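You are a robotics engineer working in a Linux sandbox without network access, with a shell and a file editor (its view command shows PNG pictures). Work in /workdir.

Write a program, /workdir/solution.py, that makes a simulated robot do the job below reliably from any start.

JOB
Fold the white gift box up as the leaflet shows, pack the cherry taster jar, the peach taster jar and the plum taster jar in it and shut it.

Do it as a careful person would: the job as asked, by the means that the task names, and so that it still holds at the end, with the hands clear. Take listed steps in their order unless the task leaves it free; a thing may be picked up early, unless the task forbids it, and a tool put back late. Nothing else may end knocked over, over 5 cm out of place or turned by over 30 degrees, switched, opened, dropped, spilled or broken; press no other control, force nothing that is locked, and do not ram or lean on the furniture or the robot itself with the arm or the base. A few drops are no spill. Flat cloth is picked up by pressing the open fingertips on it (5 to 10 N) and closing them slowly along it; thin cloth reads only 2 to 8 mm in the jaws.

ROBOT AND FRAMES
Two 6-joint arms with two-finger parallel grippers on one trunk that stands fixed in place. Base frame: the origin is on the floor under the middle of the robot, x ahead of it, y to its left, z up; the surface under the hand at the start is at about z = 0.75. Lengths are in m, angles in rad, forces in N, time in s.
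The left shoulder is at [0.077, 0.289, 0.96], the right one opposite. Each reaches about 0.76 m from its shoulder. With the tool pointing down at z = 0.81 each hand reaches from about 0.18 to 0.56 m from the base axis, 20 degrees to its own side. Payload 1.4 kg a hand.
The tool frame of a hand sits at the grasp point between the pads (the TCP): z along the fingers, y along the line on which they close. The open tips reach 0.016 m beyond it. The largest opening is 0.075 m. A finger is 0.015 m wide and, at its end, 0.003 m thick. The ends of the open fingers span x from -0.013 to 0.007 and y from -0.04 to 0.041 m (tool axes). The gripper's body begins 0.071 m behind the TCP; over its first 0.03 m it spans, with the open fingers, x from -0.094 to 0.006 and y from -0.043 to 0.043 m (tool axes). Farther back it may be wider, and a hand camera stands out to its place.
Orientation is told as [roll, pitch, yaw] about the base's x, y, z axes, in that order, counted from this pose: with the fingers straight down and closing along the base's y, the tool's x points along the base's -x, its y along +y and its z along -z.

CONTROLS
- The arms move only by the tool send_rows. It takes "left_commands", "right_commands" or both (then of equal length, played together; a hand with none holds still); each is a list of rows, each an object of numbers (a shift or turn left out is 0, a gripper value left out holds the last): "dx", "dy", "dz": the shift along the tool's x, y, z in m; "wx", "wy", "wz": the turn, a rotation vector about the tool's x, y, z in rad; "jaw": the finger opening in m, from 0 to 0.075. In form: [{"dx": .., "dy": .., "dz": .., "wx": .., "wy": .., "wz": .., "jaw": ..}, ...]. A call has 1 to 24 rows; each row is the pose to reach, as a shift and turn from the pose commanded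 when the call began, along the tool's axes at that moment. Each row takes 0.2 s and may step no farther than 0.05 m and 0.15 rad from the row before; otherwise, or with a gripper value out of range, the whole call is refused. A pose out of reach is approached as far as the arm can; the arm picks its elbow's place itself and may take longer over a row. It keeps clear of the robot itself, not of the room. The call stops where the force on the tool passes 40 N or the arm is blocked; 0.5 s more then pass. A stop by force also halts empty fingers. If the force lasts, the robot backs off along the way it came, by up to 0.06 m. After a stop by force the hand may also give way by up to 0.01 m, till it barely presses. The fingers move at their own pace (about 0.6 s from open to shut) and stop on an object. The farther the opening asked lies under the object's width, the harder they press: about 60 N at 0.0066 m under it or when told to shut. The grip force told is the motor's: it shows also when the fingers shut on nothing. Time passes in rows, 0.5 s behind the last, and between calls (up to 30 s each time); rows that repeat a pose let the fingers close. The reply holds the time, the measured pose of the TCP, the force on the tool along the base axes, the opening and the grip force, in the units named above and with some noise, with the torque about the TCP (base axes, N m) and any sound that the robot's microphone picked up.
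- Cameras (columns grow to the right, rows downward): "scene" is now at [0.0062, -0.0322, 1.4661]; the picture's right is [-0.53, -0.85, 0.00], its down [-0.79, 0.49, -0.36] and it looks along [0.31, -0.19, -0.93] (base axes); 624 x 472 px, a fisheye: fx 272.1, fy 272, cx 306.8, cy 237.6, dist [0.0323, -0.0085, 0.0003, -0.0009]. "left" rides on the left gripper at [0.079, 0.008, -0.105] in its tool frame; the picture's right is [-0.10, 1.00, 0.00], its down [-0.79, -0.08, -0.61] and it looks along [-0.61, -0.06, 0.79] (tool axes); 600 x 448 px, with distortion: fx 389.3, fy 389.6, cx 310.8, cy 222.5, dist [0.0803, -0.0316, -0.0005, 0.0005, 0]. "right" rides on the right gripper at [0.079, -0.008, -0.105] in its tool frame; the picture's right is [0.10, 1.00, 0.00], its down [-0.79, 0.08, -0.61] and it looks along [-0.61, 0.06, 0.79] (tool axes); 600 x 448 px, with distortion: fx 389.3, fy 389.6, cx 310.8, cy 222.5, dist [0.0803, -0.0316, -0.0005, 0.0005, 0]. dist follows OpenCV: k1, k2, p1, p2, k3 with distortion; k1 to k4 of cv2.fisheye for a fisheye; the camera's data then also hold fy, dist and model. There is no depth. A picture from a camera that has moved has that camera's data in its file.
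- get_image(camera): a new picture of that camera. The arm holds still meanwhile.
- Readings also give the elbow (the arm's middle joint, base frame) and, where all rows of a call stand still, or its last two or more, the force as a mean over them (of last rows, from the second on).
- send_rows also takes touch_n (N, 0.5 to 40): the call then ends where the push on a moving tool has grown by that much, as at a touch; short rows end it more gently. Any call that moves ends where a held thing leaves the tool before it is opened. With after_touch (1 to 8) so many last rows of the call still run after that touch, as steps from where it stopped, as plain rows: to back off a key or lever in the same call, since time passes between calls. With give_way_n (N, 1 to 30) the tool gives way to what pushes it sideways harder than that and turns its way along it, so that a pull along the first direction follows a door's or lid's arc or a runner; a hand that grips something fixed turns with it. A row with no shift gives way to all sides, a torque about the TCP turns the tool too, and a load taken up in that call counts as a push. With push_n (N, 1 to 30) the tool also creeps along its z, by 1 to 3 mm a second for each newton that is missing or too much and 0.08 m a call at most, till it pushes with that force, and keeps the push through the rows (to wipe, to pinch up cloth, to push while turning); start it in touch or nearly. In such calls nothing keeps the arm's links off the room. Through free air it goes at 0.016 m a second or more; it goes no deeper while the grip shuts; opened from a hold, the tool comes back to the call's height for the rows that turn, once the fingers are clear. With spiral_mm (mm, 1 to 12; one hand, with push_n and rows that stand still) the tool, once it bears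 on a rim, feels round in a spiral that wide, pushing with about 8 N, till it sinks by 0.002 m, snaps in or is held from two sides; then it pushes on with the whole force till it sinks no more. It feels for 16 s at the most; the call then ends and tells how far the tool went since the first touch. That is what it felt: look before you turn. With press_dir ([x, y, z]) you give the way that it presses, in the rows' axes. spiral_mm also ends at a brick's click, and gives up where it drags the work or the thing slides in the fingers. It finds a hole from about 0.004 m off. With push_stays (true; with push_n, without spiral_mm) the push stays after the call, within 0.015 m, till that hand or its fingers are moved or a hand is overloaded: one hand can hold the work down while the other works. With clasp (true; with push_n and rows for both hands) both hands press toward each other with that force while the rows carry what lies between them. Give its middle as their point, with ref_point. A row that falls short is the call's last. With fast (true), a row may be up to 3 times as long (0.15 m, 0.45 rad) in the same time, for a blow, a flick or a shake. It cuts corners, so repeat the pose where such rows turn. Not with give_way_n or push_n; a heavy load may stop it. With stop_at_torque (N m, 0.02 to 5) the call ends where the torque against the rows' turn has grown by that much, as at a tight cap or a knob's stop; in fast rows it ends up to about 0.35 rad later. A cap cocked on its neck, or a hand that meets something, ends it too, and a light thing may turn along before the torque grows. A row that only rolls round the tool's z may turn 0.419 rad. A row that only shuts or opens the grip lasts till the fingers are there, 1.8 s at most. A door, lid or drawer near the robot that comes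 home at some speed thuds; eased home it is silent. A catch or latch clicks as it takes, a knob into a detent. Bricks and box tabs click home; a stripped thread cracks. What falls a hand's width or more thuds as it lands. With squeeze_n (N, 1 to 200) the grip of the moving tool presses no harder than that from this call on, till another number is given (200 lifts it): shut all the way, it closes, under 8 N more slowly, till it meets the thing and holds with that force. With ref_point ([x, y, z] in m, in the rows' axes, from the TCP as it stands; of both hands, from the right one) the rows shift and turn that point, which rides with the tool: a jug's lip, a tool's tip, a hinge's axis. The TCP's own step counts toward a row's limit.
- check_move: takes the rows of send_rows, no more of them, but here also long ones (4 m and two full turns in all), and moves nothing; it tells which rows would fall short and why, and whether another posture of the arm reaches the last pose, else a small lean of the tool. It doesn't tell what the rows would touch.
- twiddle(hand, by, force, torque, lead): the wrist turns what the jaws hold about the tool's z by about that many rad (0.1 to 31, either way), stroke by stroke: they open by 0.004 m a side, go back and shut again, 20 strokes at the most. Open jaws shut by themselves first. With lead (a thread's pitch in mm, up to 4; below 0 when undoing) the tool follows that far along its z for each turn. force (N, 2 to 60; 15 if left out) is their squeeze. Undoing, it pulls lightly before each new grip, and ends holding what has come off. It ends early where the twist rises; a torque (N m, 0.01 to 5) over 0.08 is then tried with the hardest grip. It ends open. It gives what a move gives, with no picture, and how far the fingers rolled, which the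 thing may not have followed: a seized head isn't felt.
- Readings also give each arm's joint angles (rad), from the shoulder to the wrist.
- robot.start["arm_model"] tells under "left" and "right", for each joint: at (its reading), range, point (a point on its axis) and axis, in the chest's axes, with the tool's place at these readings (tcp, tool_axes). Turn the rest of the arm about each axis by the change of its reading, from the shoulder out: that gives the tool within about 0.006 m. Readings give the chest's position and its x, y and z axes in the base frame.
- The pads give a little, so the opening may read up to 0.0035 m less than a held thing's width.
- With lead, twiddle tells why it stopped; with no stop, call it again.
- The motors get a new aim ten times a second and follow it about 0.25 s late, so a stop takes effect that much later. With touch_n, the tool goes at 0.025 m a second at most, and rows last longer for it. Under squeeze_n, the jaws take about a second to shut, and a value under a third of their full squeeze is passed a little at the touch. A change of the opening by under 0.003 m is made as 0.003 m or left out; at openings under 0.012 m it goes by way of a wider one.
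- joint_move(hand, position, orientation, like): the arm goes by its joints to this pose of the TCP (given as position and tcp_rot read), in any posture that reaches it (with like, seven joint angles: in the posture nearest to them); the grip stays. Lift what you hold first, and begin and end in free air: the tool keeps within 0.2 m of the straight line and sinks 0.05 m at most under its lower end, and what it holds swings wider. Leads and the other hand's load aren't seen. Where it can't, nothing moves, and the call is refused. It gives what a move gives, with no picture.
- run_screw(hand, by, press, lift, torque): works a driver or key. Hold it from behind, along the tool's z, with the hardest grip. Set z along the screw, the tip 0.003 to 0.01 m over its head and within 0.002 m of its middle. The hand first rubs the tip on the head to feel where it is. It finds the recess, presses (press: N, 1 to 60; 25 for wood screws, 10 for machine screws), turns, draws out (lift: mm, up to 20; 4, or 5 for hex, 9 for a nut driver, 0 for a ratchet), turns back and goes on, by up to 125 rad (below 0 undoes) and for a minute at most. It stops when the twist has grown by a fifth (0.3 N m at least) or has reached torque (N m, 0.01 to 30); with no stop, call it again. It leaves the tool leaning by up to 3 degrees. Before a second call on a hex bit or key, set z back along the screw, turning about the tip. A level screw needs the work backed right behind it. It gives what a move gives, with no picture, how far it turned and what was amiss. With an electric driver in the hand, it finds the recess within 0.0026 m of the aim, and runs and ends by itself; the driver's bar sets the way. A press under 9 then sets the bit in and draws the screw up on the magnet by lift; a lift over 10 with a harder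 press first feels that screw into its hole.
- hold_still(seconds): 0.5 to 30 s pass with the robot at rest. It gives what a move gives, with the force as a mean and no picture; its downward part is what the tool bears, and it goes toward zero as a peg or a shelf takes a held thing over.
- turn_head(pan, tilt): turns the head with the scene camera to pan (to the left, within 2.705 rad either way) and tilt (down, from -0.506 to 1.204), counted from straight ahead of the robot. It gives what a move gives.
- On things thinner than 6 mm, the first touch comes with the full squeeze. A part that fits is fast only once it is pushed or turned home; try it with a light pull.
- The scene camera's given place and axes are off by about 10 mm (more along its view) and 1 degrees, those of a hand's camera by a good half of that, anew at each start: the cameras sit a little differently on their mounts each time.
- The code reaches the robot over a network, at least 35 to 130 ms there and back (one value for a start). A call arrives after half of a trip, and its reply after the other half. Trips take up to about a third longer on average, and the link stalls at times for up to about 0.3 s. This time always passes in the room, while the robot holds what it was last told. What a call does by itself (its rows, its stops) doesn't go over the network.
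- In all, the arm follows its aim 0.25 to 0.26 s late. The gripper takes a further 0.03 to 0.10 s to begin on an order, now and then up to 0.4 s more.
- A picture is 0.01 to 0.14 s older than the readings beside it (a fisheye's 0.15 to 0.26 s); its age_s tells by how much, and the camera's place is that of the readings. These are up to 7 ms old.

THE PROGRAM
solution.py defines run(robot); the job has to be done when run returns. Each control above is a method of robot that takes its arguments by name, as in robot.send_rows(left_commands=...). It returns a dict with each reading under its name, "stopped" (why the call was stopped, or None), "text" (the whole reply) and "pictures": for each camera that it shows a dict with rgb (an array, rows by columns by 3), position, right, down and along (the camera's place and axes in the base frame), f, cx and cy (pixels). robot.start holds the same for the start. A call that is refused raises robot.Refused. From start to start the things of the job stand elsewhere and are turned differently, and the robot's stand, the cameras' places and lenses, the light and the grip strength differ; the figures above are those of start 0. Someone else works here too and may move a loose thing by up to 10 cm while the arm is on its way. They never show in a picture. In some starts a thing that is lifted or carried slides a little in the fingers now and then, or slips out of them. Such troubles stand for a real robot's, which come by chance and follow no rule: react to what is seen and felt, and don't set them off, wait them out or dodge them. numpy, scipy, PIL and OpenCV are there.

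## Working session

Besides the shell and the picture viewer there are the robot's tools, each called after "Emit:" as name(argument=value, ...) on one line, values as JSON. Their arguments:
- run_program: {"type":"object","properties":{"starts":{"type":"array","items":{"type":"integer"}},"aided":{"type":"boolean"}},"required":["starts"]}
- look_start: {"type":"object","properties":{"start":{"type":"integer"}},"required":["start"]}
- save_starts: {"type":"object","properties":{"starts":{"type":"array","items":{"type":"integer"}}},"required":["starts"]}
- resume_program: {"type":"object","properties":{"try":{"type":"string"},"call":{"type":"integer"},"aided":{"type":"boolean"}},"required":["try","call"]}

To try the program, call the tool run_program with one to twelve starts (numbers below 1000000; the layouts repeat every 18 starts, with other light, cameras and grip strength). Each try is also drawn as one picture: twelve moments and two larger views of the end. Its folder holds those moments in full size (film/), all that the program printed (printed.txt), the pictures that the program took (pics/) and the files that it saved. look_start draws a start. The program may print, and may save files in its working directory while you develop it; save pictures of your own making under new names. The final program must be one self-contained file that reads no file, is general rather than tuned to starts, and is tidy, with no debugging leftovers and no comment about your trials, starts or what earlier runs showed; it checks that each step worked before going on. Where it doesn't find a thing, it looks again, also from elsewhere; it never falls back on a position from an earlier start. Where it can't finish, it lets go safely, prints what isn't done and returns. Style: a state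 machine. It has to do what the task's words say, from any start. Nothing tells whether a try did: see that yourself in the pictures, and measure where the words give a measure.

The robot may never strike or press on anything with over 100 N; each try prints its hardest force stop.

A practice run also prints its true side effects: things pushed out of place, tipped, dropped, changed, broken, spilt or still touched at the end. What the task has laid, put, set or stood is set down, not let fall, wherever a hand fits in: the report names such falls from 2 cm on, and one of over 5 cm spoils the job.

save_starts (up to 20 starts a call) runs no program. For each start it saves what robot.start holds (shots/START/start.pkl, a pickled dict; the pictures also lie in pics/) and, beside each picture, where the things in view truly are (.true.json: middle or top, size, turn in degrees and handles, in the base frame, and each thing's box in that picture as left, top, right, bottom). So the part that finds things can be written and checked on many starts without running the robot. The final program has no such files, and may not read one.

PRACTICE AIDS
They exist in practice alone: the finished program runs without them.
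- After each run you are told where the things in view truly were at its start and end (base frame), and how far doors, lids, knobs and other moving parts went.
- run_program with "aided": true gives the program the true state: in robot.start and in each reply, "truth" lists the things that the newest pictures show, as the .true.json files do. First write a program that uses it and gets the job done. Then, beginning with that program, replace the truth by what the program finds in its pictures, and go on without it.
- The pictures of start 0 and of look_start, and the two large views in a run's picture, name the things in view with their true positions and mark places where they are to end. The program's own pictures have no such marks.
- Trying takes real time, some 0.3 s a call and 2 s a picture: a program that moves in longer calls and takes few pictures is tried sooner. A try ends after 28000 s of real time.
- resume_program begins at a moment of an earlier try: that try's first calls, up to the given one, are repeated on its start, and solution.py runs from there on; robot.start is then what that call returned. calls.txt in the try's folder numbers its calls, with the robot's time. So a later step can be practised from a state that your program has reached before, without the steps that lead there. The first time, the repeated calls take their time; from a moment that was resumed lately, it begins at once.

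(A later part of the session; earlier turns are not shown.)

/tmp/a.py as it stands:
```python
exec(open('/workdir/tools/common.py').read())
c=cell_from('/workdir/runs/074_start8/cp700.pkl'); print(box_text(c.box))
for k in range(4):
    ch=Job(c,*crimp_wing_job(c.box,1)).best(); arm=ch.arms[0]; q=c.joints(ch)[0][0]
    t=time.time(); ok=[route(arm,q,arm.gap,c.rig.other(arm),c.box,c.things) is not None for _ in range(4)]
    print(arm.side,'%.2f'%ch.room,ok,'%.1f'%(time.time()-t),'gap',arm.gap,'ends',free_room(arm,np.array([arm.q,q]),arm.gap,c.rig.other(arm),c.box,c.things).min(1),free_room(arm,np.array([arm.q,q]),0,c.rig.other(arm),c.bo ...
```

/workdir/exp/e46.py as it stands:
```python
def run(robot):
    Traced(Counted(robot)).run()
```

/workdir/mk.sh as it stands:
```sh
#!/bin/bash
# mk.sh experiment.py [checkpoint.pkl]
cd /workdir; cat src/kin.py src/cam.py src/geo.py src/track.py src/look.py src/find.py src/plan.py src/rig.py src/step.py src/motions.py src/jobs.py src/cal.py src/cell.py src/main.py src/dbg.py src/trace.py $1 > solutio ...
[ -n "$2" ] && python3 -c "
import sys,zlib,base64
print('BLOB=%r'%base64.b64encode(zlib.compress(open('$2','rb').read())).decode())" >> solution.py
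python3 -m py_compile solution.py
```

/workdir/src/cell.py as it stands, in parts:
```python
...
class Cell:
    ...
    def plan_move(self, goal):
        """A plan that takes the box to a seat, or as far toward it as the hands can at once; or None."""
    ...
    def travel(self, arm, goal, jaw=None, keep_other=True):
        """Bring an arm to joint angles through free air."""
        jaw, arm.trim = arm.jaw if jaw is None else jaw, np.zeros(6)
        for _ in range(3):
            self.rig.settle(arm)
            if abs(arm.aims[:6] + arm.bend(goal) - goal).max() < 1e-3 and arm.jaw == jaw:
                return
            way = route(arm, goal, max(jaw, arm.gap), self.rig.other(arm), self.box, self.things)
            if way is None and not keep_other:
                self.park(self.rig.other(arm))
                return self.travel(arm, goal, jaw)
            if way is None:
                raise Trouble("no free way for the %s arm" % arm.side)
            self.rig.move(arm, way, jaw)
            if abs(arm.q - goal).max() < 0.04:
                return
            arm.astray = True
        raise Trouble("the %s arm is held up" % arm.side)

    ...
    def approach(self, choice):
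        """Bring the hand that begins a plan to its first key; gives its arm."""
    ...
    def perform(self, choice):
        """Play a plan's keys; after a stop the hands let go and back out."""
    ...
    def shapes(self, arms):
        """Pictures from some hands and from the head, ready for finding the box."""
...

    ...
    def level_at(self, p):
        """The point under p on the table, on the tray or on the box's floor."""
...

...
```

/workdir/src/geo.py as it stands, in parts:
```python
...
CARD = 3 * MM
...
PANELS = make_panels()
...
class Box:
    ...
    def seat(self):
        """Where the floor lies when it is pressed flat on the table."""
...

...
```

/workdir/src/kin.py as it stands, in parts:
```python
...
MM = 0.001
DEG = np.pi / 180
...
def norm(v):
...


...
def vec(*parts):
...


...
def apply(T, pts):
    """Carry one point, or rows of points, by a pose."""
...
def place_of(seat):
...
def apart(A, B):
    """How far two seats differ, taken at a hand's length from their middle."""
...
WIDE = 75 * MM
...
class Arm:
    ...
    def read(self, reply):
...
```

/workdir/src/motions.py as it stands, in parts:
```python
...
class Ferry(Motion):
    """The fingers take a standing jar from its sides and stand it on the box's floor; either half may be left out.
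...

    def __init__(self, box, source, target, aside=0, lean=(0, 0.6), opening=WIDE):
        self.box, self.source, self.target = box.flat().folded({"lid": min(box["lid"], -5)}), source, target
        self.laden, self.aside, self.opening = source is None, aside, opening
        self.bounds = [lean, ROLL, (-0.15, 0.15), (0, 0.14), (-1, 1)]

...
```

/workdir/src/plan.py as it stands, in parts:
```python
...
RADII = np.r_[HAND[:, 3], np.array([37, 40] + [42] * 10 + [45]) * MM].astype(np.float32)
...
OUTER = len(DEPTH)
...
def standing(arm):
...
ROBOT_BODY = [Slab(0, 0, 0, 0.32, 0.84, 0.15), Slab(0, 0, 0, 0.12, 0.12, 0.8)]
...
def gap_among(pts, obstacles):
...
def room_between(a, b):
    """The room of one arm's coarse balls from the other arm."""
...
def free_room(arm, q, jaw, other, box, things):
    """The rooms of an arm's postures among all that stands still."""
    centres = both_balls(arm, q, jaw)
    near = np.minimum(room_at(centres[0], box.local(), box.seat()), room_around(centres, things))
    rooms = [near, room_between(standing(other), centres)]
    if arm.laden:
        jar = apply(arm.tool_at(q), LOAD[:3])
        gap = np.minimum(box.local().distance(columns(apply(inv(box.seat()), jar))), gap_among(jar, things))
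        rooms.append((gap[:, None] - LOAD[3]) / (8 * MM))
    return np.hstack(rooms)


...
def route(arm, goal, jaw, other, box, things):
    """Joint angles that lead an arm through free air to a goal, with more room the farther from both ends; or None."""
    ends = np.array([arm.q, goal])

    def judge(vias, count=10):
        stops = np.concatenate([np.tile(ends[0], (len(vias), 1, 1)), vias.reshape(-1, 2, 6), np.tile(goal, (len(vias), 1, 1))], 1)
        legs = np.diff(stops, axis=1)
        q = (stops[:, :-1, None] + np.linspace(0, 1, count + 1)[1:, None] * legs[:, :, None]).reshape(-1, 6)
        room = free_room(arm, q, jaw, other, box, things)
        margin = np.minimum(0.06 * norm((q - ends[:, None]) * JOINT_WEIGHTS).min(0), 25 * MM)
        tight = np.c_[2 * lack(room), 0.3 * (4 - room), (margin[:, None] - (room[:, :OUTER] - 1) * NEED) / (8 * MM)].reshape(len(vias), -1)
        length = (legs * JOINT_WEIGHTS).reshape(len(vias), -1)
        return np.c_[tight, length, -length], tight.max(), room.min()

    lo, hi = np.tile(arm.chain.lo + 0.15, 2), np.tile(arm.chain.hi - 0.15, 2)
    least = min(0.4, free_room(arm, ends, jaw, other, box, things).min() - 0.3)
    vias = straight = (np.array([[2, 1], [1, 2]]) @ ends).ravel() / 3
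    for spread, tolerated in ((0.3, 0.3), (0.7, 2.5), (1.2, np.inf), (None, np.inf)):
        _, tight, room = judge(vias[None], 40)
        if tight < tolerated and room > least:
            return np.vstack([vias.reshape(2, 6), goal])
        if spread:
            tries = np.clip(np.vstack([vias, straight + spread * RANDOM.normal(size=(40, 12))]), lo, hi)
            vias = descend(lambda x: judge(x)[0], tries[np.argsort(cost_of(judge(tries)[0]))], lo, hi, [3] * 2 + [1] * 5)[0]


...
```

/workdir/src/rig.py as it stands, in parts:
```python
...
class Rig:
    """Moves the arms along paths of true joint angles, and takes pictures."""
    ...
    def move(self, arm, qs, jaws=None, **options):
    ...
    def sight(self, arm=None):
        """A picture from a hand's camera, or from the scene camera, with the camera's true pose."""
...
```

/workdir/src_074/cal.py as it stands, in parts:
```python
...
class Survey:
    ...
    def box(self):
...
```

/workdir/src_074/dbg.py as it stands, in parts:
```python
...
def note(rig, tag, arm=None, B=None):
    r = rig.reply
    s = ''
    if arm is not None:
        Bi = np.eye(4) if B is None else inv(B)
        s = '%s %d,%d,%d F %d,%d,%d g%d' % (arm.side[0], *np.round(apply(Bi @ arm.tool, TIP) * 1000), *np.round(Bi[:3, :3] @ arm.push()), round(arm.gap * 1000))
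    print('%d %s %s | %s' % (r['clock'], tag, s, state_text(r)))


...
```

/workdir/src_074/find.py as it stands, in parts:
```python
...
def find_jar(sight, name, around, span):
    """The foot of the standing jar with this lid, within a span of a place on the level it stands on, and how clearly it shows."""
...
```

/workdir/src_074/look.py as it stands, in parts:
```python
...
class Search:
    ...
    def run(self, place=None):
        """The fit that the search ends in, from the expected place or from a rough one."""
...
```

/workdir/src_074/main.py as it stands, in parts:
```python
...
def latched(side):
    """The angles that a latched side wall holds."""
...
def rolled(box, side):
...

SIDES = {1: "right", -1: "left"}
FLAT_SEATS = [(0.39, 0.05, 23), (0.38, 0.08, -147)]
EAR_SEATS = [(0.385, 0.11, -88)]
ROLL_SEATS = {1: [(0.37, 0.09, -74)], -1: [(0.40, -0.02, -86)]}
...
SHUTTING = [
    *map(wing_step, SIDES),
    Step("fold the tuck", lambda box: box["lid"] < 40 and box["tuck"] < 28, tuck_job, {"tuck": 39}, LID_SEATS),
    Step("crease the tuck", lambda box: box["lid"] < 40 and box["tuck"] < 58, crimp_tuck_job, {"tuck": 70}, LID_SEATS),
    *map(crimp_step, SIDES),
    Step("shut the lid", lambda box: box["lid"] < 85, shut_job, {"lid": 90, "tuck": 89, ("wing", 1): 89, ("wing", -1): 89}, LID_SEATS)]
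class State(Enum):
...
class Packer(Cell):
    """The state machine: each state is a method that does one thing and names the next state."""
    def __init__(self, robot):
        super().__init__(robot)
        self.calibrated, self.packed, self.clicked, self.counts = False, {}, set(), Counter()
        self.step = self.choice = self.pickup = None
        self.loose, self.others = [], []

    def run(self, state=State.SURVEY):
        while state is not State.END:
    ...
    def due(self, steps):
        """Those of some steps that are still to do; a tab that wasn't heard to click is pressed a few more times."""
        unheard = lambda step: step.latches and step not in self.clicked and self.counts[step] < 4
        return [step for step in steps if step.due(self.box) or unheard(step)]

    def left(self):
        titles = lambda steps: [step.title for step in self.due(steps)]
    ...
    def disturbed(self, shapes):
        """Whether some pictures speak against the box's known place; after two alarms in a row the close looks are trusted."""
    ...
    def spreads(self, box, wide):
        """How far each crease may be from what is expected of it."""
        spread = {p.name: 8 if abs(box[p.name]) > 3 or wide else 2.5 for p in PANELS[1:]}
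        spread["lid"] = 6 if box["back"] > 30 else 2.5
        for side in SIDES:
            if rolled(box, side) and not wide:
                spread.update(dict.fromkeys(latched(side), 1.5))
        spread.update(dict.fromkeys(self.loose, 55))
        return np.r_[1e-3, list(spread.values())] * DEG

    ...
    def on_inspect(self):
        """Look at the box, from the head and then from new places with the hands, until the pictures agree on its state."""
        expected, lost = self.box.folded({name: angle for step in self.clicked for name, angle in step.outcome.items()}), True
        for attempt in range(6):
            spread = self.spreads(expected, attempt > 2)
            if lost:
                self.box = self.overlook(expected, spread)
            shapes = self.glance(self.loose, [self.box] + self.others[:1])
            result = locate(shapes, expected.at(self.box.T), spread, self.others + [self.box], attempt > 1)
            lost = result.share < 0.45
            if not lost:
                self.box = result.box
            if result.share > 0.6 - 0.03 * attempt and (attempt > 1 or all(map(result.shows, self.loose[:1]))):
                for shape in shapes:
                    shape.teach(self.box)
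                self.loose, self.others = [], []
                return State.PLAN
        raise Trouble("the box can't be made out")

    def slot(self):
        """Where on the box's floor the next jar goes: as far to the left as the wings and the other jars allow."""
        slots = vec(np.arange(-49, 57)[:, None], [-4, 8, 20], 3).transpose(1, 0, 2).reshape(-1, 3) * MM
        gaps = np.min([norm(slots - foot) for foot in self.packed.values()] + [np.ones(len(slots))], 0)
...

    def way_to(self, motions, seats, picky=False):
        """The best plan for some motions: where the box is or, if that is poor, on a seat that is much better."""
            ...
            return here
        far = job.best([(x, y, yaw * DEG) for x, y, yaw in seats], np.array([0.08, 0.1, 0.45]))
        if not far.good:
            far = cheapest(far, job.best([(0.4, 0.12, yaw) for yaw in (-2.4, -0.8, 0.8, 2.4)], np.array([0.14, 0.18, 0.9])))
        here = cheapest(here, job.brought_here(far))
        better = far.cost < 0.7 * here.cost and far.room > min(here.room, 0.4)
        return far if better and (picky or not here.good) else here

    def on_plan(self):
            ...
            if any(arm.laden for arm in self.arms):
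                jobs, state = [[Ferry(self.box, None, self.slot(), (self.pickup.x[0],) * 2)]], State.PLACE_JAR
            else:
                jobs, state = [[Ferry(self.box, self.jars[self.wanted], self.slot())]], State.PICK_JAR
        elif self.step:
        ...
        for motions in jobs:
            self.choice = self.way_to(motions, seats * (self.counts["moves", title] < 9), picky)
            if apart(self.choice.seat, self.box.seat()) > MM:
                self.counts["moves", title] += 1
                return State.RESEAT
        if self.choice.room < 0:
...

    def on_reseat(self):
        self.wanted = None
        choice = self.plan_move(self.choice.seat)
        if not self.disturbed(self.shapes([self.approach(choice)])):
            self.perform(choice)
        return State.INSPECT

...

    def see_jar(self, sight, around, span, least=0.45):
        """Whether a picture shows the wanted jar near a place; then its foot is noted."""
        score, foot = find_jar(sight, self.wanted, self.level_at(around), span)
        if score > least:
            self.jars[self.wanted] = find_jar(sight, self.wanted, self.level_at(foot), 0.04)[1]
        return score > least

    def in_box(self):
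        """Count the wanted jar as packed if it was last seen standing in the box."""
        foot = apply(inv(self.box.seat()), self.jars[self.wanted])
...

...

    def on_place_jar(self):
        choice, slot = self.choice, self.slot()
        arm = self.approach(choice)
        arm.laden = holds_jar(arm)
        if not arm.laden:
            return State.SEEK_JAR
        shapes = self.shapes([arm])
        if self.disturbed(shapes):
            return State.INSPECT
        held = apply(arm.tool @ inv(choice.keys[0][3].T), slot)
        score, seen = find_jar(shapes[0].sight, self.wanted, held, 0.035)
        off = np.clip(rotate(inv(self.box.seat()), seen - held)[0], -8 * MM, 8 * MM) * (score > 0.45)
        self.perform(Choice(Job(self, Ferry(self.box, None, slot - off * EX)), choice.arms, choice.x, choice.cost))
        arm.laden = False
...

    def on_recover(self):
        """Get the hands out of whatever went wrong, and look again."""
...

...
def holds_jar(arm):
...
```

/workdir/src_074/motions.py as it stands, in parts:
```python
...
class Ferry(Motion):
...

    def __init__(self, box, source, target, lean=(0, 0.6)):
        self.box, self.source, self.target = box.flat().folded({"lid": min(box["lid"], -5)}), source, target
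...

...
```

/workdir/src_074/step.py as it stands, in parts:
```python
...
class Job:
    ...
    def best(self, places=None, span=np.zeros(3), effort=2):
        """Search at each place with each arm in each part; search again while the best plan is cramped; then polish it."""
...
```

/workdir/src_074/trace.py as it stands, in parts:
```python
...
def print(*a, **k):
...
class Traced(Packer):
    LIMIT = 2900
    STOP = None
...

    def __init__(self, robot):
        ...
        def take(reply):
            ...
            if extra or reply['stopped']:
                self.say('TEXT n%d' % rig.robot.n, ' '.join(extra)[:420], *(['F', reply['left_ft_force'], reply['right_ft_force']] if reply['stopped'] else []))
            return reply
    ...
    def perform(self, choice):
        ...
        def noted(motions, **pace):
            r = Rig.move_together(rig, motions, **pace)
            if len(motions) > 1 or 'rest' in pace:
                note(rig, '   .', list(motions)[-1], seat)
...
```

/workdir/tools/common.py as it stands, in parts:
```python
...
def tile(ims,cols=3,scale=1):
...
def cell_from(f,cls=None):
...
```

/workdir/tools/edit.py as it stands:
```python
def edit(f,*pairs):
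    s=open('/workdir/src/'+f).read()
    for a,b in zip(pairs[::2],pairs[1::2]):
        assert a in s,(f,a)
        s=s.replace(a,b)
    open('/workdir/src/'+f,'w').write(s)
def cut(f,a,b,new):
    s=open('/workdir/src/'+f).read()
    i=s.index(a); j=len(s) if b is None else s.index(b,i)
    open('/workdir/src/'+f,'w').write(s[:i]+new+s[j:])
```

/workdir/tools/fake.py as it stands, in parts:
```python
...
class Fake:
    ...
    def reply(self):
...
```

```bash
cd /workdir && cat > /tmp/e.py <<'EOF'
exec(open('/workdir/tools/edit.py').read())
edit('plan.py','''    """Joint angles that lead an arm through free air to a goal, with more room the farther from both ends; or None."""
    ends = np.array([arm.q, goal])
''','''    """Three legs that lead an arm through free air to a goal, with more room the farther from both ends; or None.

    The fingers change their opening on the middle leg.
    """
    ends, gaps = np.array([arm.q, goal]), np.array([arm.gap, max(arm.gap, jaw), arm.gap if arm.laden else jaw])
''','''        room = free_room(arm, q, jaw, other, box, things)
        margin''','''        room = free_room(arm, q, np.tile(np.repeat(gaps, count), len(vias)), other, box, things)
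        margin''','free_room(arm, ends, jaw, other, box, things)','free_room(arm, ends, gaps[::2], other, box, things)',
'''    rooms = [near, room_between(standing(other), centres)]
''','''    trunk = (gap_among(centres[1, :, OUTER:], ROBOT_BODY[1:]) - RADII[OUTER:]) / (12 * MM)
    rooms = [near, room_between(standing(other), centres), trunk]
''')
edit('cell.py','route(arm, goal, max(jaw, arm.gap), self.rig','route(arm, goal, jaw, self.rig','self.rig.move(arm, way, jaw)','self.rig.move(arm, way, [arm.jaw, jaw, jaw])')

edit('main.py','''        """Those of some steps that are still to do; a tab that wasn't heard to click is pressed a few more times."""
        unheard = lambda step: step.latches and step not in self.clicked and self.counts[step] < 4
        return [step for step in steps if step.due(self.box) or unheard(step)]
''','''        """Those of some steps that are still to do; a tab that wasn't heard to click is pressed a few more times."""
        unheard = lambda step: step.latches and step not in self.clicked and self.counts[step] < 4
        untried = lambda step: step in SHUTTING and not self.counts[step]
        return [step for step in steps if step.due(self.box) or unheard(step) or untried(step)]
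''','''        spread = {p.name: 8 if abs(box[p.name]) > 3 or wide else 2.5 for p in PANELS[1:]}
        spread["lid"] = 6 if box["back"] > 30 else 2.5
        for side in SIDES:
            if rolled(box, side) and not wide:
                spread.update(dict.fromkeys(latched(side), 1.5))
''','''        spread = {p.name: 18 if wide else 8 if abs(box[p.name]) > 3 else 2.5 for p in PANELS[1:]}
        spread["lid"] = max(spread["lid"], 6 * (box["back"] > 30))
        for step in self.clicked:
            spread.update(dict.fromkeys(step.outcome, 1.5))
''','self.spreads(expected, attempt > 2)','self.spreads(expected, attempt > 2 or self.counts[self.step] > 1)',
'better = far.cost < 0.7 * here.cost','better = far.cost + 3 < 0.7 * here.cost',
'''        choice = self.plan_move(self.choice.seat)
        if not''','''        choice = self.plan_move(self.choice.seat)
        if choice is None:
            return State.PLAN
        if not''')
cut('main.py','    def slot(self):','    def way_to','''    def delivery(self):
        """A free place on the box's floor for the next jar, clear of wings and tuck, and how far aside of it the jar is lowered."""
        taken = np.array([foot[0] for foot in self.packed.values()] + [1.0])
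        x = next((x for x in SLOTS if abs(taken - x).min() > 25 * MM), SLOTS[-1])
        neighbour = taken[abs(taken - x).argmin()]
        clearance = (50 + 3 * self.counts["drops", self.wanted]) * MM - abs(x - neighbour)
        return vec(x, -4 * MM, CARD), np.sign(x - neighbour) * np.clip(clearance, 0, 14 * MM)

''')
edit('main.py','''SIDES = {1: "right", -1: "left"}
''','''SIDES = {1: "right", -1: "left"}
SLOTS = np.array([0, -44, 44]) * MM
''','Ferry(self.box, None, self.slot(), (self.pickup.x[0],) * 2)','Ferry(self.box, None, *self.delivery(), (self.pickup.x[0],) * 2)',
'Ferry(self.box, self.jars[self.wanted], self.slot())','Ferry(self.box, self.jars[self.wanted], *self.delivery())')
cut('main.py','    def see_jar(self','    def in_box','''    def see_jar(self, sight, around, span, least=0.45):
        """Whether a picture shows the wanted jar near a place, where it need not show as clearly; then its foot is noted."""
        score, foot = find_jar(sight, self.wanted, self.level_at(around), span)
        seen = score > least or score > 0.15 and norm((foot - around)[:2]) < 12 * MM
        if seen:
            self.jars[self.wanted] = find_jar(sight, self.wanted, self.level_at(foot), 0.04)[1]
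        return seen

''')
cut('main.py','    def on_place_jar','    def on_recover','''    def on_place_jar(self):
        arm, slot = self.approach(self.choice), apply(self.box.seat(), self.delivery()[0])
        arm.laden = holds_jar(arm)
        if not arm.laden:
            return State.SEEK_JAR
        if self.disturbed(self.shapes([arm])):
            return State.INSPECT
        self.counts["drops", self.wanted] += 1
        self.perform(self.choice)
        arm.laden, self.jars[self.wanted] = False, slot
        return State.PLAN if self.see_jar(self.rig.sight(arm), slot, 0.05) and self.in_box() else State.SEEK_JAR

''')
EOF
python3 /tmp/e.py; sed -i 's/route(arm,q,arm.gap,/route(arm,q,0,/' /tmp/a.py; OMP_NUM_THREADS=1 python3 /tmp/a.py; sed -n 1,60p tools/ideal.py
```

```text
F=91 B=90 L=5 TK=68 rfe=107 rbe=111 rW=66 rO=89 rT=86 rI=94 lfe=89 lbe=90 lW=67 lO=90 lT=86 lI=94 box(0.407 0.085 0.749 y-117 t0)
left 0.52 [True, True, True, True] 1.8 gap 0.0749 ends [ 8.699 -0.177] [9.707 3.751]
left 0.51 [True, True, True, True] 1.5 gap 0.0749 ends [ 8.699 -0.178] [9.707 3.751]
left 0.51 [True, True, True, True] 1.4 gap 0.0749 ends [ 8.699 -0.177] [9.707 3.751]
left 0.52 [True, True, True, True] 1.9 gap 0.0749 ends [ 8.699 -0.178] [9.707 3.751]
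# the state machine with ideal outcomes, for seats and reach
exec(open('/workdir/tools/common.py').read())
class Ideal(Packer):
    def on_inspect(self):
        b=self.box; lying='back' if 2<b['back']<35 else 'floor'
        f=Box(np.eye(4),b.angles).flat(lying); self.box=f.at(b.seat()@f.T)
        if self.real:
            for arm in sorted(self.arms,key=lambda arm:-arm.tool[2,3]):
                g=None if arm.laden else self.viewpoint(arm,self.loose,[self.box])
                if g is None: self.park(arm); self.log.append('noview')
                else: self.travel(arm,g,keep_other=False)
        return State.PLAN
    def shapes(self,arms): return None
    def disturbed(self,s): return False
    def approach(self,ch):
        if self.real: return Packer.approach(self,ch)
        return ch.arms[0]
    def park(self,*arms):
        if self.real: Packer.park(self,*arms)
    def perform(self,ch):
        if self.real: return Packer.perform(self,ch)
        seat=self.box.seat()
        for k in ch.keys[0]:
            if k.box: self.box=k.box.at(seat@k.box.T)
    def on_fold(self):
        ch=self.choice; self.log.append('%s%s:%s%.0f/%.1f'%('!'*(not ch.good),'+'.join(short(k) for k in list(self.step.outcome)[:1]),ch.arms[0].side[0],ch.cost,ch.room))
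        if not ch.good and VERBOSE: explain(ch)
        r=Packer.on_fold(self)
        if self.step.latches: self.clicked.add(self.step)
        return r
    def plan_move(self,goal):
        ch=Packer.plan_move(self,goal); end=self.box.seat()@[k.box for k in ch.keys[0] if k.box][-1].T
        st=np.array([self.box.seat()@k.box.seat() for k in ch.keys[0] if k.box]); room=self.seat_room(st).min()
        self.log.append('>(%.2f,%.2f,%d)%s%s'%(*end[:2,3],heading(end)/DEG,'~'*int(apart(end,goal)>0.01),'' if room>0.5 else 'ROOM%.1f'%room)); return ch
    def on_pick_jar(self):
        ch=self.choice; self.log.append('%sjar:%s%.0f/%.1f'%('!'*(not ch.good),ch.arms[0].side[0],ch.cost,ch.room))
        if not ch.good and VERBOSE: explain(ch)
        self.packed[self.wanted]=self.slot(); del self.jars[self.wanted]; return State.PLAN
    def worn_out(self,w,m): return Packer.worn_out(self,w,m)
def layout(s,real=False):
    f=[g for g in numbered(f'/workdir/runs/0[7-9][0-9]_start{s}/cp*.pkl') if '/07'+'0' not in g and '/071' not in g][0]
    c=cell_from(f,Ideal); c.real=real; c.log=[]; return c
if __name__=='__main__' and len(sys.argv)>1:
    VERBOSE=int(os.environ.get('V',0))
    for s in map(int,sys.argv[1:]):
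        c=layout(s,bool(os.environ.get('REAL'))); t=time.time(); c.counts['troubles']=22; c.run(State.PLAN)
        print('== %d %.0fs moves %d sim %.0f:'%(s,time.time()-t,sum(x[0]=='>' for x in c.log),c.rig.robot.robot.clock),' '.join(c.log),flush=True)
```

```bash
cd /workdir && cat > /tmp/e.py <<'EOF'
exec(open('/workdir/tools/edit.py').read())
edit('motions.py',', lean=(0, 0.6), opening=WIDE):',', lean=(0, 0.6)):','self.laden, self.aside, self.opening = source is None, aside, opening','self.laden, self.aside = source is None, aside','self.opening','WIDE')
edit('dbg.py',"round(arm.gap * 1000))\n","round(arm.gap * 1000))\n        s += ' ft%d/%d' % (norm(np.array(r['left_ft_force'])), norm(np.array(r['right_ft_force'])))\n")
edit('trace.py',"reply['right_ft_force']] if reply['stopped'] else []))","reply['right_ft_force']] if reply['stopped'] else []), *([reply['left_joint angles'], reply['right_joint angles']] if 'would meet' in reply['text'] else []))",
"            if len(motions) > 1 or 'rest' in pace:","            if len(motions) > 1 or 'speed' in pace:")
EOF
python3 /tmp/e.py; sed -i 's/self.packed\[self.wanted\]=self.slot()/self.packed[self.wanted]=self.delivery()[0]/; s/ch=Packer.plan_move(self,goal); end/ch=Packer.plan_move(self,goal)\n        if ch is None: self.log.append("NOMOVE"); return None\n        end/' tools/ideal.py; export OMP_NUM_THREADS=1; (timeout 560 python3 tools/ideal.py 0 5 7 > /tmp/i1.txt 2>&1 & timeout 560 python3 tools/ideal.py 6 9 10 > /tmp/i2.txt 2>&1; wait); cat /tmp/i1.txt /tmp/i2.txt | cut -c1-900
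```

```text
The box is folded, packed and shut.
== 0 150s moves 9 sim 0: >(0.39,0.07,26) B:l0/1.6 F:l3/0.9 B:r2/0.9 F:l1/1.2 >(0.45,0.11,-10) B:l0/1.6 >(0.43,0.17,-84) rfe:l18/0.9 rbe:l25/0.6 >(0.36,0.14,-96) lfe:r20/0.7 lbe:r20/0.7 rO:l0/1.3 lO:l1/1.2 rO:l18/0.5 >(0.40,0.02,-90) lO:r15/0.5 >(0.41,0.05,-123) jar:r5/0.8 jar:r6/0.7 jar:r5/0.8 >(0.40,0.02,-86) rW:l2/1.1 lW:r5/1.2 >(0.42,0.05,-120) TK:r1/1.1 TK:l1/1.5 >(0.37,0.11,-129) rW:l12/0.8 lW:r17/0.8 L:r1/1.6
The box is folded, packed and shut.
== 5 206s moves 13 sim 0: >(0.37,0.17,-137) >(0.38,0.16,-80)~ >(0.39,0.10,-22)~ >(0.38,0.15,-80)~ >(0.40,0.10,-22)~ B:l1/0.7 F:l3/0.8 >(0.39,0.03,25) B:r1/1.5 F:l1/1.0 >(0.42,0.15,-1) B:l1/1.0 >(0.39,0.14,-62) rfe:l17/0.7 >(0.38,0.16,-85) rbe:l25/0.6 >(0.36,0.10,-96) lfe:r17/0.7 lbe:r19/0.6 rO:r0/1.5 lO:l0/1.3 rO:l16/0.5 >(0.39,0.03,-84) lO:r14/0.5 >(0.40,0.03,-124) jar:r5/0.8 jar:r6/0.7 jar:r5/0.8 >(0.40,0.04,-84) rW:l2/1.1 lW:r3/1.1 TK:r4/0.6 TK:l1/1.6 rW:l18/0.6 lW:r17/0.6 L:l1/1.5
The box is folded, packed and shut.
== 7 127s moves 7 sim 0: >(0.41,0.03,20) B:l0/1.6 F:l2/0.8 B:r0/1.5 F:l1/1.1 >(0.45,0.10,-10) B:l0/1.6 >(0.39,0.14,-92) rfe:l16/1.2 rbe:l22/0.7 lfe:r16/0.7 lbe:r24/0.6 rO:r1/0.9 lO:l0/1.3 rO:l9/0.7 >(0.40,-0.03,-84) lO:r8/0.7 >(0.40,0.03,-125) jar:r7/0.7 jar:r6/0.7 jar:r5/0.8 >(0.40,0.00,-87) rW:l2/1.3 lW:r3/1.1 >(0.42,0.02,-80) TK:r1/1.2 TK:r1/1.5 rW:l23/0.7 lW:r16/0.5 L:l1/1.5
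The box is folded, packed and shut.
== 6 166s moves 8 sim 0: >(0.40,0.08,-153) B:r4/0.7 F:r4/0.8 >(0.40,0.10,-140) B:l1/1.4 F:r2/0.9 >(0.49,0.06,-155) B:r0/1.4 !rfe:l30/0.4 !rbe:l33/0.3 >(0.37,0.09,-100) lfe:r12/1.0 lbe:r18/0.7 rO:r0/1.4 lO:l0/1.1 rO:l16/0.6 >(0.40,-0.04,-85) lO:r8/0.7 >(0.40,0.02,-124) jar:r5/0.8 jar:r6/0.7 jar:r5/0.8 >(0.40,0.00,-87) rW:l2/1.1 lW:r5/1.1 >(0.42,0.02,-80) TK:r1/1.3 TK:r1/1.5 !rW:l21/0.4 lW:r17/0.5 L:l1/1.5
The box is folded, packed and shut.
== 9 322s moves 15 sim 0: >(0.35,0.16,-45)~ >(0.32,0.15,-77) >(0.39,0.13,-20)~ >(0.39,0.10,32) B:l0/1.6 F:l4/0.8 B:r1/1.3 F:l1/1.0 >(0.45,0.11,-9) B:l0/1.6 >(0.38,0.16,-94) rfe:l16/1.0 rbe:l27/0.6 lfe:r23/0.6 >(0.27,0.17,-80) lbe:r20/0.8 rO:l2/0.7 >(0.37,0.12,-88) lO:l0/1.5 rO:l14/0.6 >(0.38,0.12,37)~ !lO:l38/0.2 jar:r6/0.7 jar:r6/0.7 >(0.38,0.09,-88)~ >(0.40,0.04,-125) jar:r6/0.7 >(0.36,0.06,-86) rW:l2/1.1 lW:r8/0.8 >(0.42,0.07,-123) TK:r1/1.0 TK:l1/1.5 >(0.36,0.11,-128) rW:l12/0.8 >(0.34,0.04,-82) lW:r13/0.8 L:l1/1.6
```

```bash
cd /workdir && cat > /tmp/e.py <<'EOF'
exec(open('/workdir/tools/edit.py').read())
edit('main.py','''        far = job.best([(x, y, yaw * DEG) for x, y, yaw in seats], np.array([0.08, 0.1, 0.45]))
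''','''        far = job.best([(x, y, yaw * DEG) for x, y, yaw in seats], np.array([0.08, 0.1, 0.45]))
''','''        better = far.cost + 3 < 0.7 * here.cost and far.room > min(here.room, 0.4)
        return far if better and (picky or not here.good) else here
''','''        cheaper = far.cost + 3 < 0.7 * here.cost and far.room > min(here.room, 0.4)
        roomier = far.good and not here.good and far.room > here.room + 0.12
        return far if roomier or cheaper and (picky or not here.good) else here
''','''            self.choice = self.way_to(motions, seats * (self.counts["moves", title] < 9), picky)
            if apart(self.choice.seat, self.box.seat()) > MM:
                self.counts["moves", title] += 1
''','''            self.choice = self.way_to(motions, self.goals.get(title, seats) * (self.counts["moves", title] < 9), picky)
            if apart(self.choice.seat, self.box.seat()) > MM:
                self.goals[title] = [place_of(self.choice.seat) / [1, 1, DEG]]
                self.counts["moves", title] += 1
''','self.loose, self.others = [], []\n\n    def run','self.loose, self.others, self.goals = [], [], {}\n\n    def run')
EOF
python3 /tmp/e.py; export OMP_NUM_THREADS=1; (timeout 570 python3 tools/ideal.py 5 6 16 > /tmp/i1.txt 2>&1 & timeout 570 python3 tools/ideal.py 9 10 > /tmp/i2.txt 2>&1; wait); cat /tmp/i1.txt /tmp/i2.txt | cut -c1-900
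```

```text
The box is folded, packed and shut.
== 5 147s moves 9 sim 0: >(0.39,0.15,-27)~ >(0.40,0.06,20) B:l0/1.6 F:l3/1.0 B:r2/1.2 F:l0/1.1 >(0.42,0.15,-1) B:l1/1.0 >(0.38,0.16,-64) rfe:l21/0.7 >(0.37,0.16,-79) rbe:l22/0.6 >(0.36,0.10,-95) lfe:r12/1.1 lbe:r19/0.6 rO:r0/1.5 lO:l0/1.3 rO:l17/0.6 >(0.39,0.03,-84) lO:r14/0.5 >(0.40,0.03,-124) jar:r5/0.8 jar:r6/0.7 jar:r5/0.8 >(0.40,0.04,-84) rW:l2/1.2 lW:r5/1.2 TK:r4/0.6 TK:l1/1.6 rW:l18/0.6 lW:r15/0.6 L:l1/1.5
The box is folded, packed and shut.
== 6 167s moves 10 sim 0: >(0.39,0.05,-147) B:r6/0.5 F:r4/0.8 B:l7/0.8 F:r1/1.0 >(0.49,0.05,-155) B:r0/1.4 >(0.40,0.13,-97) rfe:l17/1.0 >(0.38,0.16,-111) rbe:l23/0.6 lfe:r14/0.8 >(0.34,0.08,-94) lbe:r17/0.7 rO:r0/1.6 lO:l0/1.4 >(0.37,0.09,-73) rO:l7/0.8 >(0.41,-0.03,-82) lO:r9/0.6 >(0.40,0.03,-124) jar:r5/0.8 jar:r6/0.7 jar:r5/0.8 >(0.40,0.00,-88) rW:l2/1.0 lW:r3/1.1 >(0.42,0.02,-81) TK:r1/1.3 TK:r1/1.5 rW:l23/0.7 lW:r16/0.6 L:l1/1.5
Traceback (most recent call last):
  File "/workdir/tools/ideal.py", line 48, in <module>
    c=layout(s,bool(os.environ.get('REAL'))); t=time.time(); c.counts['troubles']=22; c.run(State.PLAN)
  File "/workdir/tools/ideal.py", line 43, in layout
    f=[g for g in numbered(f'/workdir/runs/0[7-9][0-9]_start{s}/cp*.pkl') if '/07'+'0' not in g and '/071' not in g][0]
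      ~~~~~~~~~~~~~~~~~~~~~~~~~~~~~~~~~~~~~~~~~~~~~~~~~~~~~~~~~~~~~~~~~~~~~~~~~~~~~~~~~~~~~~~~~~~~~~~~~~~~~~~~~~~~~~^^^
IndexError: list index out of range
The box is folded, packed and shut.
== 9 331s moves 21 sim 0: >(0.34,0.16,-45)~ >(0.36,0.17,-102)~ >(0.35,0.16,-45)~ >(0.41,0.12,12)~ >(0.39,0.10,32) B:l0/1.6 F:l4/0.8 B:r3/0.9 F:l1/1.0 >(0.45,0.11,-9) B:l0/1.6 >(0.36,0.16,-87) rfe:l17/1.0 rbe:l30/0.6 lfe:r20/0.7 >(0.41,0.12,38)~ >(0.43,0.13,66) >(0.42,0.11,65) >(0.35,0.21,109) lbe:l10/0.8 >(0.36,0.15,-124)~ >(0.36,0.14,-97) rO:l0/1.3 lO:l1/1.1 >(0.35,0.14,-70) rO:l8/0.7 >(0.37,0.12,55) lO:l8/0.8 jar:r5/0.8 jar:r5/0.8 >(0.37,0.08,-178)~ jar:r7/0.7 >(0.39,0.05,-117) rW:l5/0.8 >(0.36,0.04,-101) lW:r7/0.9 >(0.42,0.07,-124) TK:r1/1.0 TK:l1/1.5 >(0.36,0.11,-128) rW:l12/0.8 >(0.38,0.01,-121) lW:r16/0.7 L:r1/1.6
The box is folded, packed and shut.
== 10 201s moves 12 sim 0: >(0.40,0.20,-20)~ >(0.39,0.14,37) B:l2/1.6 F:l9/0.6 >(0.44,0.28,94)~ >(0.40,0.24,141) B:l1/0.9 >(0.40,0.10,-153) F:r1/0.8 >(0.49,0.13,-163) B:r1/0.9 >(0.34,0.08,-74) rfe:l20/0.7 rbe:l18/0.6 >(0.36,0.09,-96) lfe:r17/0.7 lbe:r17/0.7 rO:r0/1.6 lO:l0/1.3 rO:l18/0.5 >(0.38,-0.03,-94) lO:r10/0.6 >(0.37,0.06,-123) jar:r6/0.7 jar:r6/0.7 jar:r5/0.8 >(0.37,0.01,-86) rW:l2/1.1 lW:r3/1.1 >(0.37,0.05,-120) TK:r2/0.6 TK:l1/1.6 rW:l19/0.6 lW:r13/1.3 L:r1/1.6
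```

```bash
cd /workdir && grep -n "plan cherry" runs/074_start3/log.txt | head -2; grep -B2 "plan cherry" runs/074_start3/log.txt | grep PLAN | head -2; cat > /tmp/a.py <<'EOF'
exec(open('/workdir/tools/ideal.py').read().split("if __name__")[0])
class J(Ideal):
    on_pick_jar=Packer.on_pick_jar
    def see_jar(self,sight,around,span,least=0.45): return True
    def on_fold(self): return State.END
def holds_jar(arm): return True
Rig.sight=lambda self,arm=None: None
c=cell_from(sys.argv[1],J); c.real=True; c.log=[]; c.run(State.PLAN); print(c.log,c.packed,c.rig.robot.robot.clock,c.counts)
EOF
n=$(grep -B2 "plan cherry" runs/074_start3/log.txt | grep PLAN | tail -1 | grep -o 'n[0-9]*' | tr -d n); export OMP_NUM_THREADS=1; (python3 /tmp/a.py runs/074_start3/cp$n.pkl > /tmp/i1.txt 2>&1 & REAL=1 timeout 500 python3 tools/ideal.py 0 > /tmp/i2.txt 2>&1; wait); tail -5 /tmp/i1.txt /tmp/i2.txt | cut -c1-700
```

```text
340:1087 plan cherry: r cost 5 room 0.72 cpu 4 -> (0.40 0.03 -127)
352:1118 plan cherry: r cost 7 room 0.62 cpu 1 
1087 -- PLAN n461 
1118 -- PLAN n476 tail: option used in invalid context -- 5
```

```bash
cd /workdir && tail -n 5 /tmp/i1.txt | cut -c1-700; tail -n 5 /tmp/i2.txt | cut -c1-700
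```

```text
Not done: fold the right wing; fold the left wing; fold the tuck; crease the tuck; crease the right wing; crease the left wing; shut the lid
['>(0.40,0.01,-88)'] {'cherry': array([-0.   , -0.004,  0.003]), 'peach': array([-0.044, -0.004,  0.003]), 'plum': array([ 0.044, -0.004,  0.003])} 90.7 Counter({('picks', 'cherry'): 1, ('drops', 'cherry'): 1, ('picks', 'peach'): 1, ('drops', 'peach'): 1, ('picks', 'plum'): 1, ('drops', 'plum'): 1, ('moves', 'fold the right wing'): 1})
The box is folded, packed and shut.
== 0 205s moves 10 sim 872: >(0.39,0.07,26) B:l0/1.6 F:l3/0.9 B:r5/0.7 F:l1/1.2 >(0.45,0.11,-10) B:l0/1.6 >(0.39,0.13,-66) rfe:l17/0.8 rbe:l27/0.5 >(0.36,0.14,-95) lfe:r13/0.8 lbe:r27/0.5 rO:l0/1.4 lO:l0/1.2 >(0.37,0.12,-73) rO:l7/0.7 >(0.40,0.02,-83) lO:r12/0.6 >(0.41,0.05,-123) jar:r5/0.8 jar:r6/0.7 jar:r5/0.8 >(0.40,0.02,-87) rW:l2/1.2 lW:r3/1.1 >(0.42,0.02,-80) TK:r1/1.3 TK:l1/1.5 rW:l23/0.7 >(0.37,0.02,-85) lW:r10/0.8 L:l1/1.6
```

```bash
cd /workdir && sed -i 's/LIMIT = 2900/LIMIT = 2700/' src/trace.py && ./mk.sh exp/e46.py
```

```text
(no output)
```

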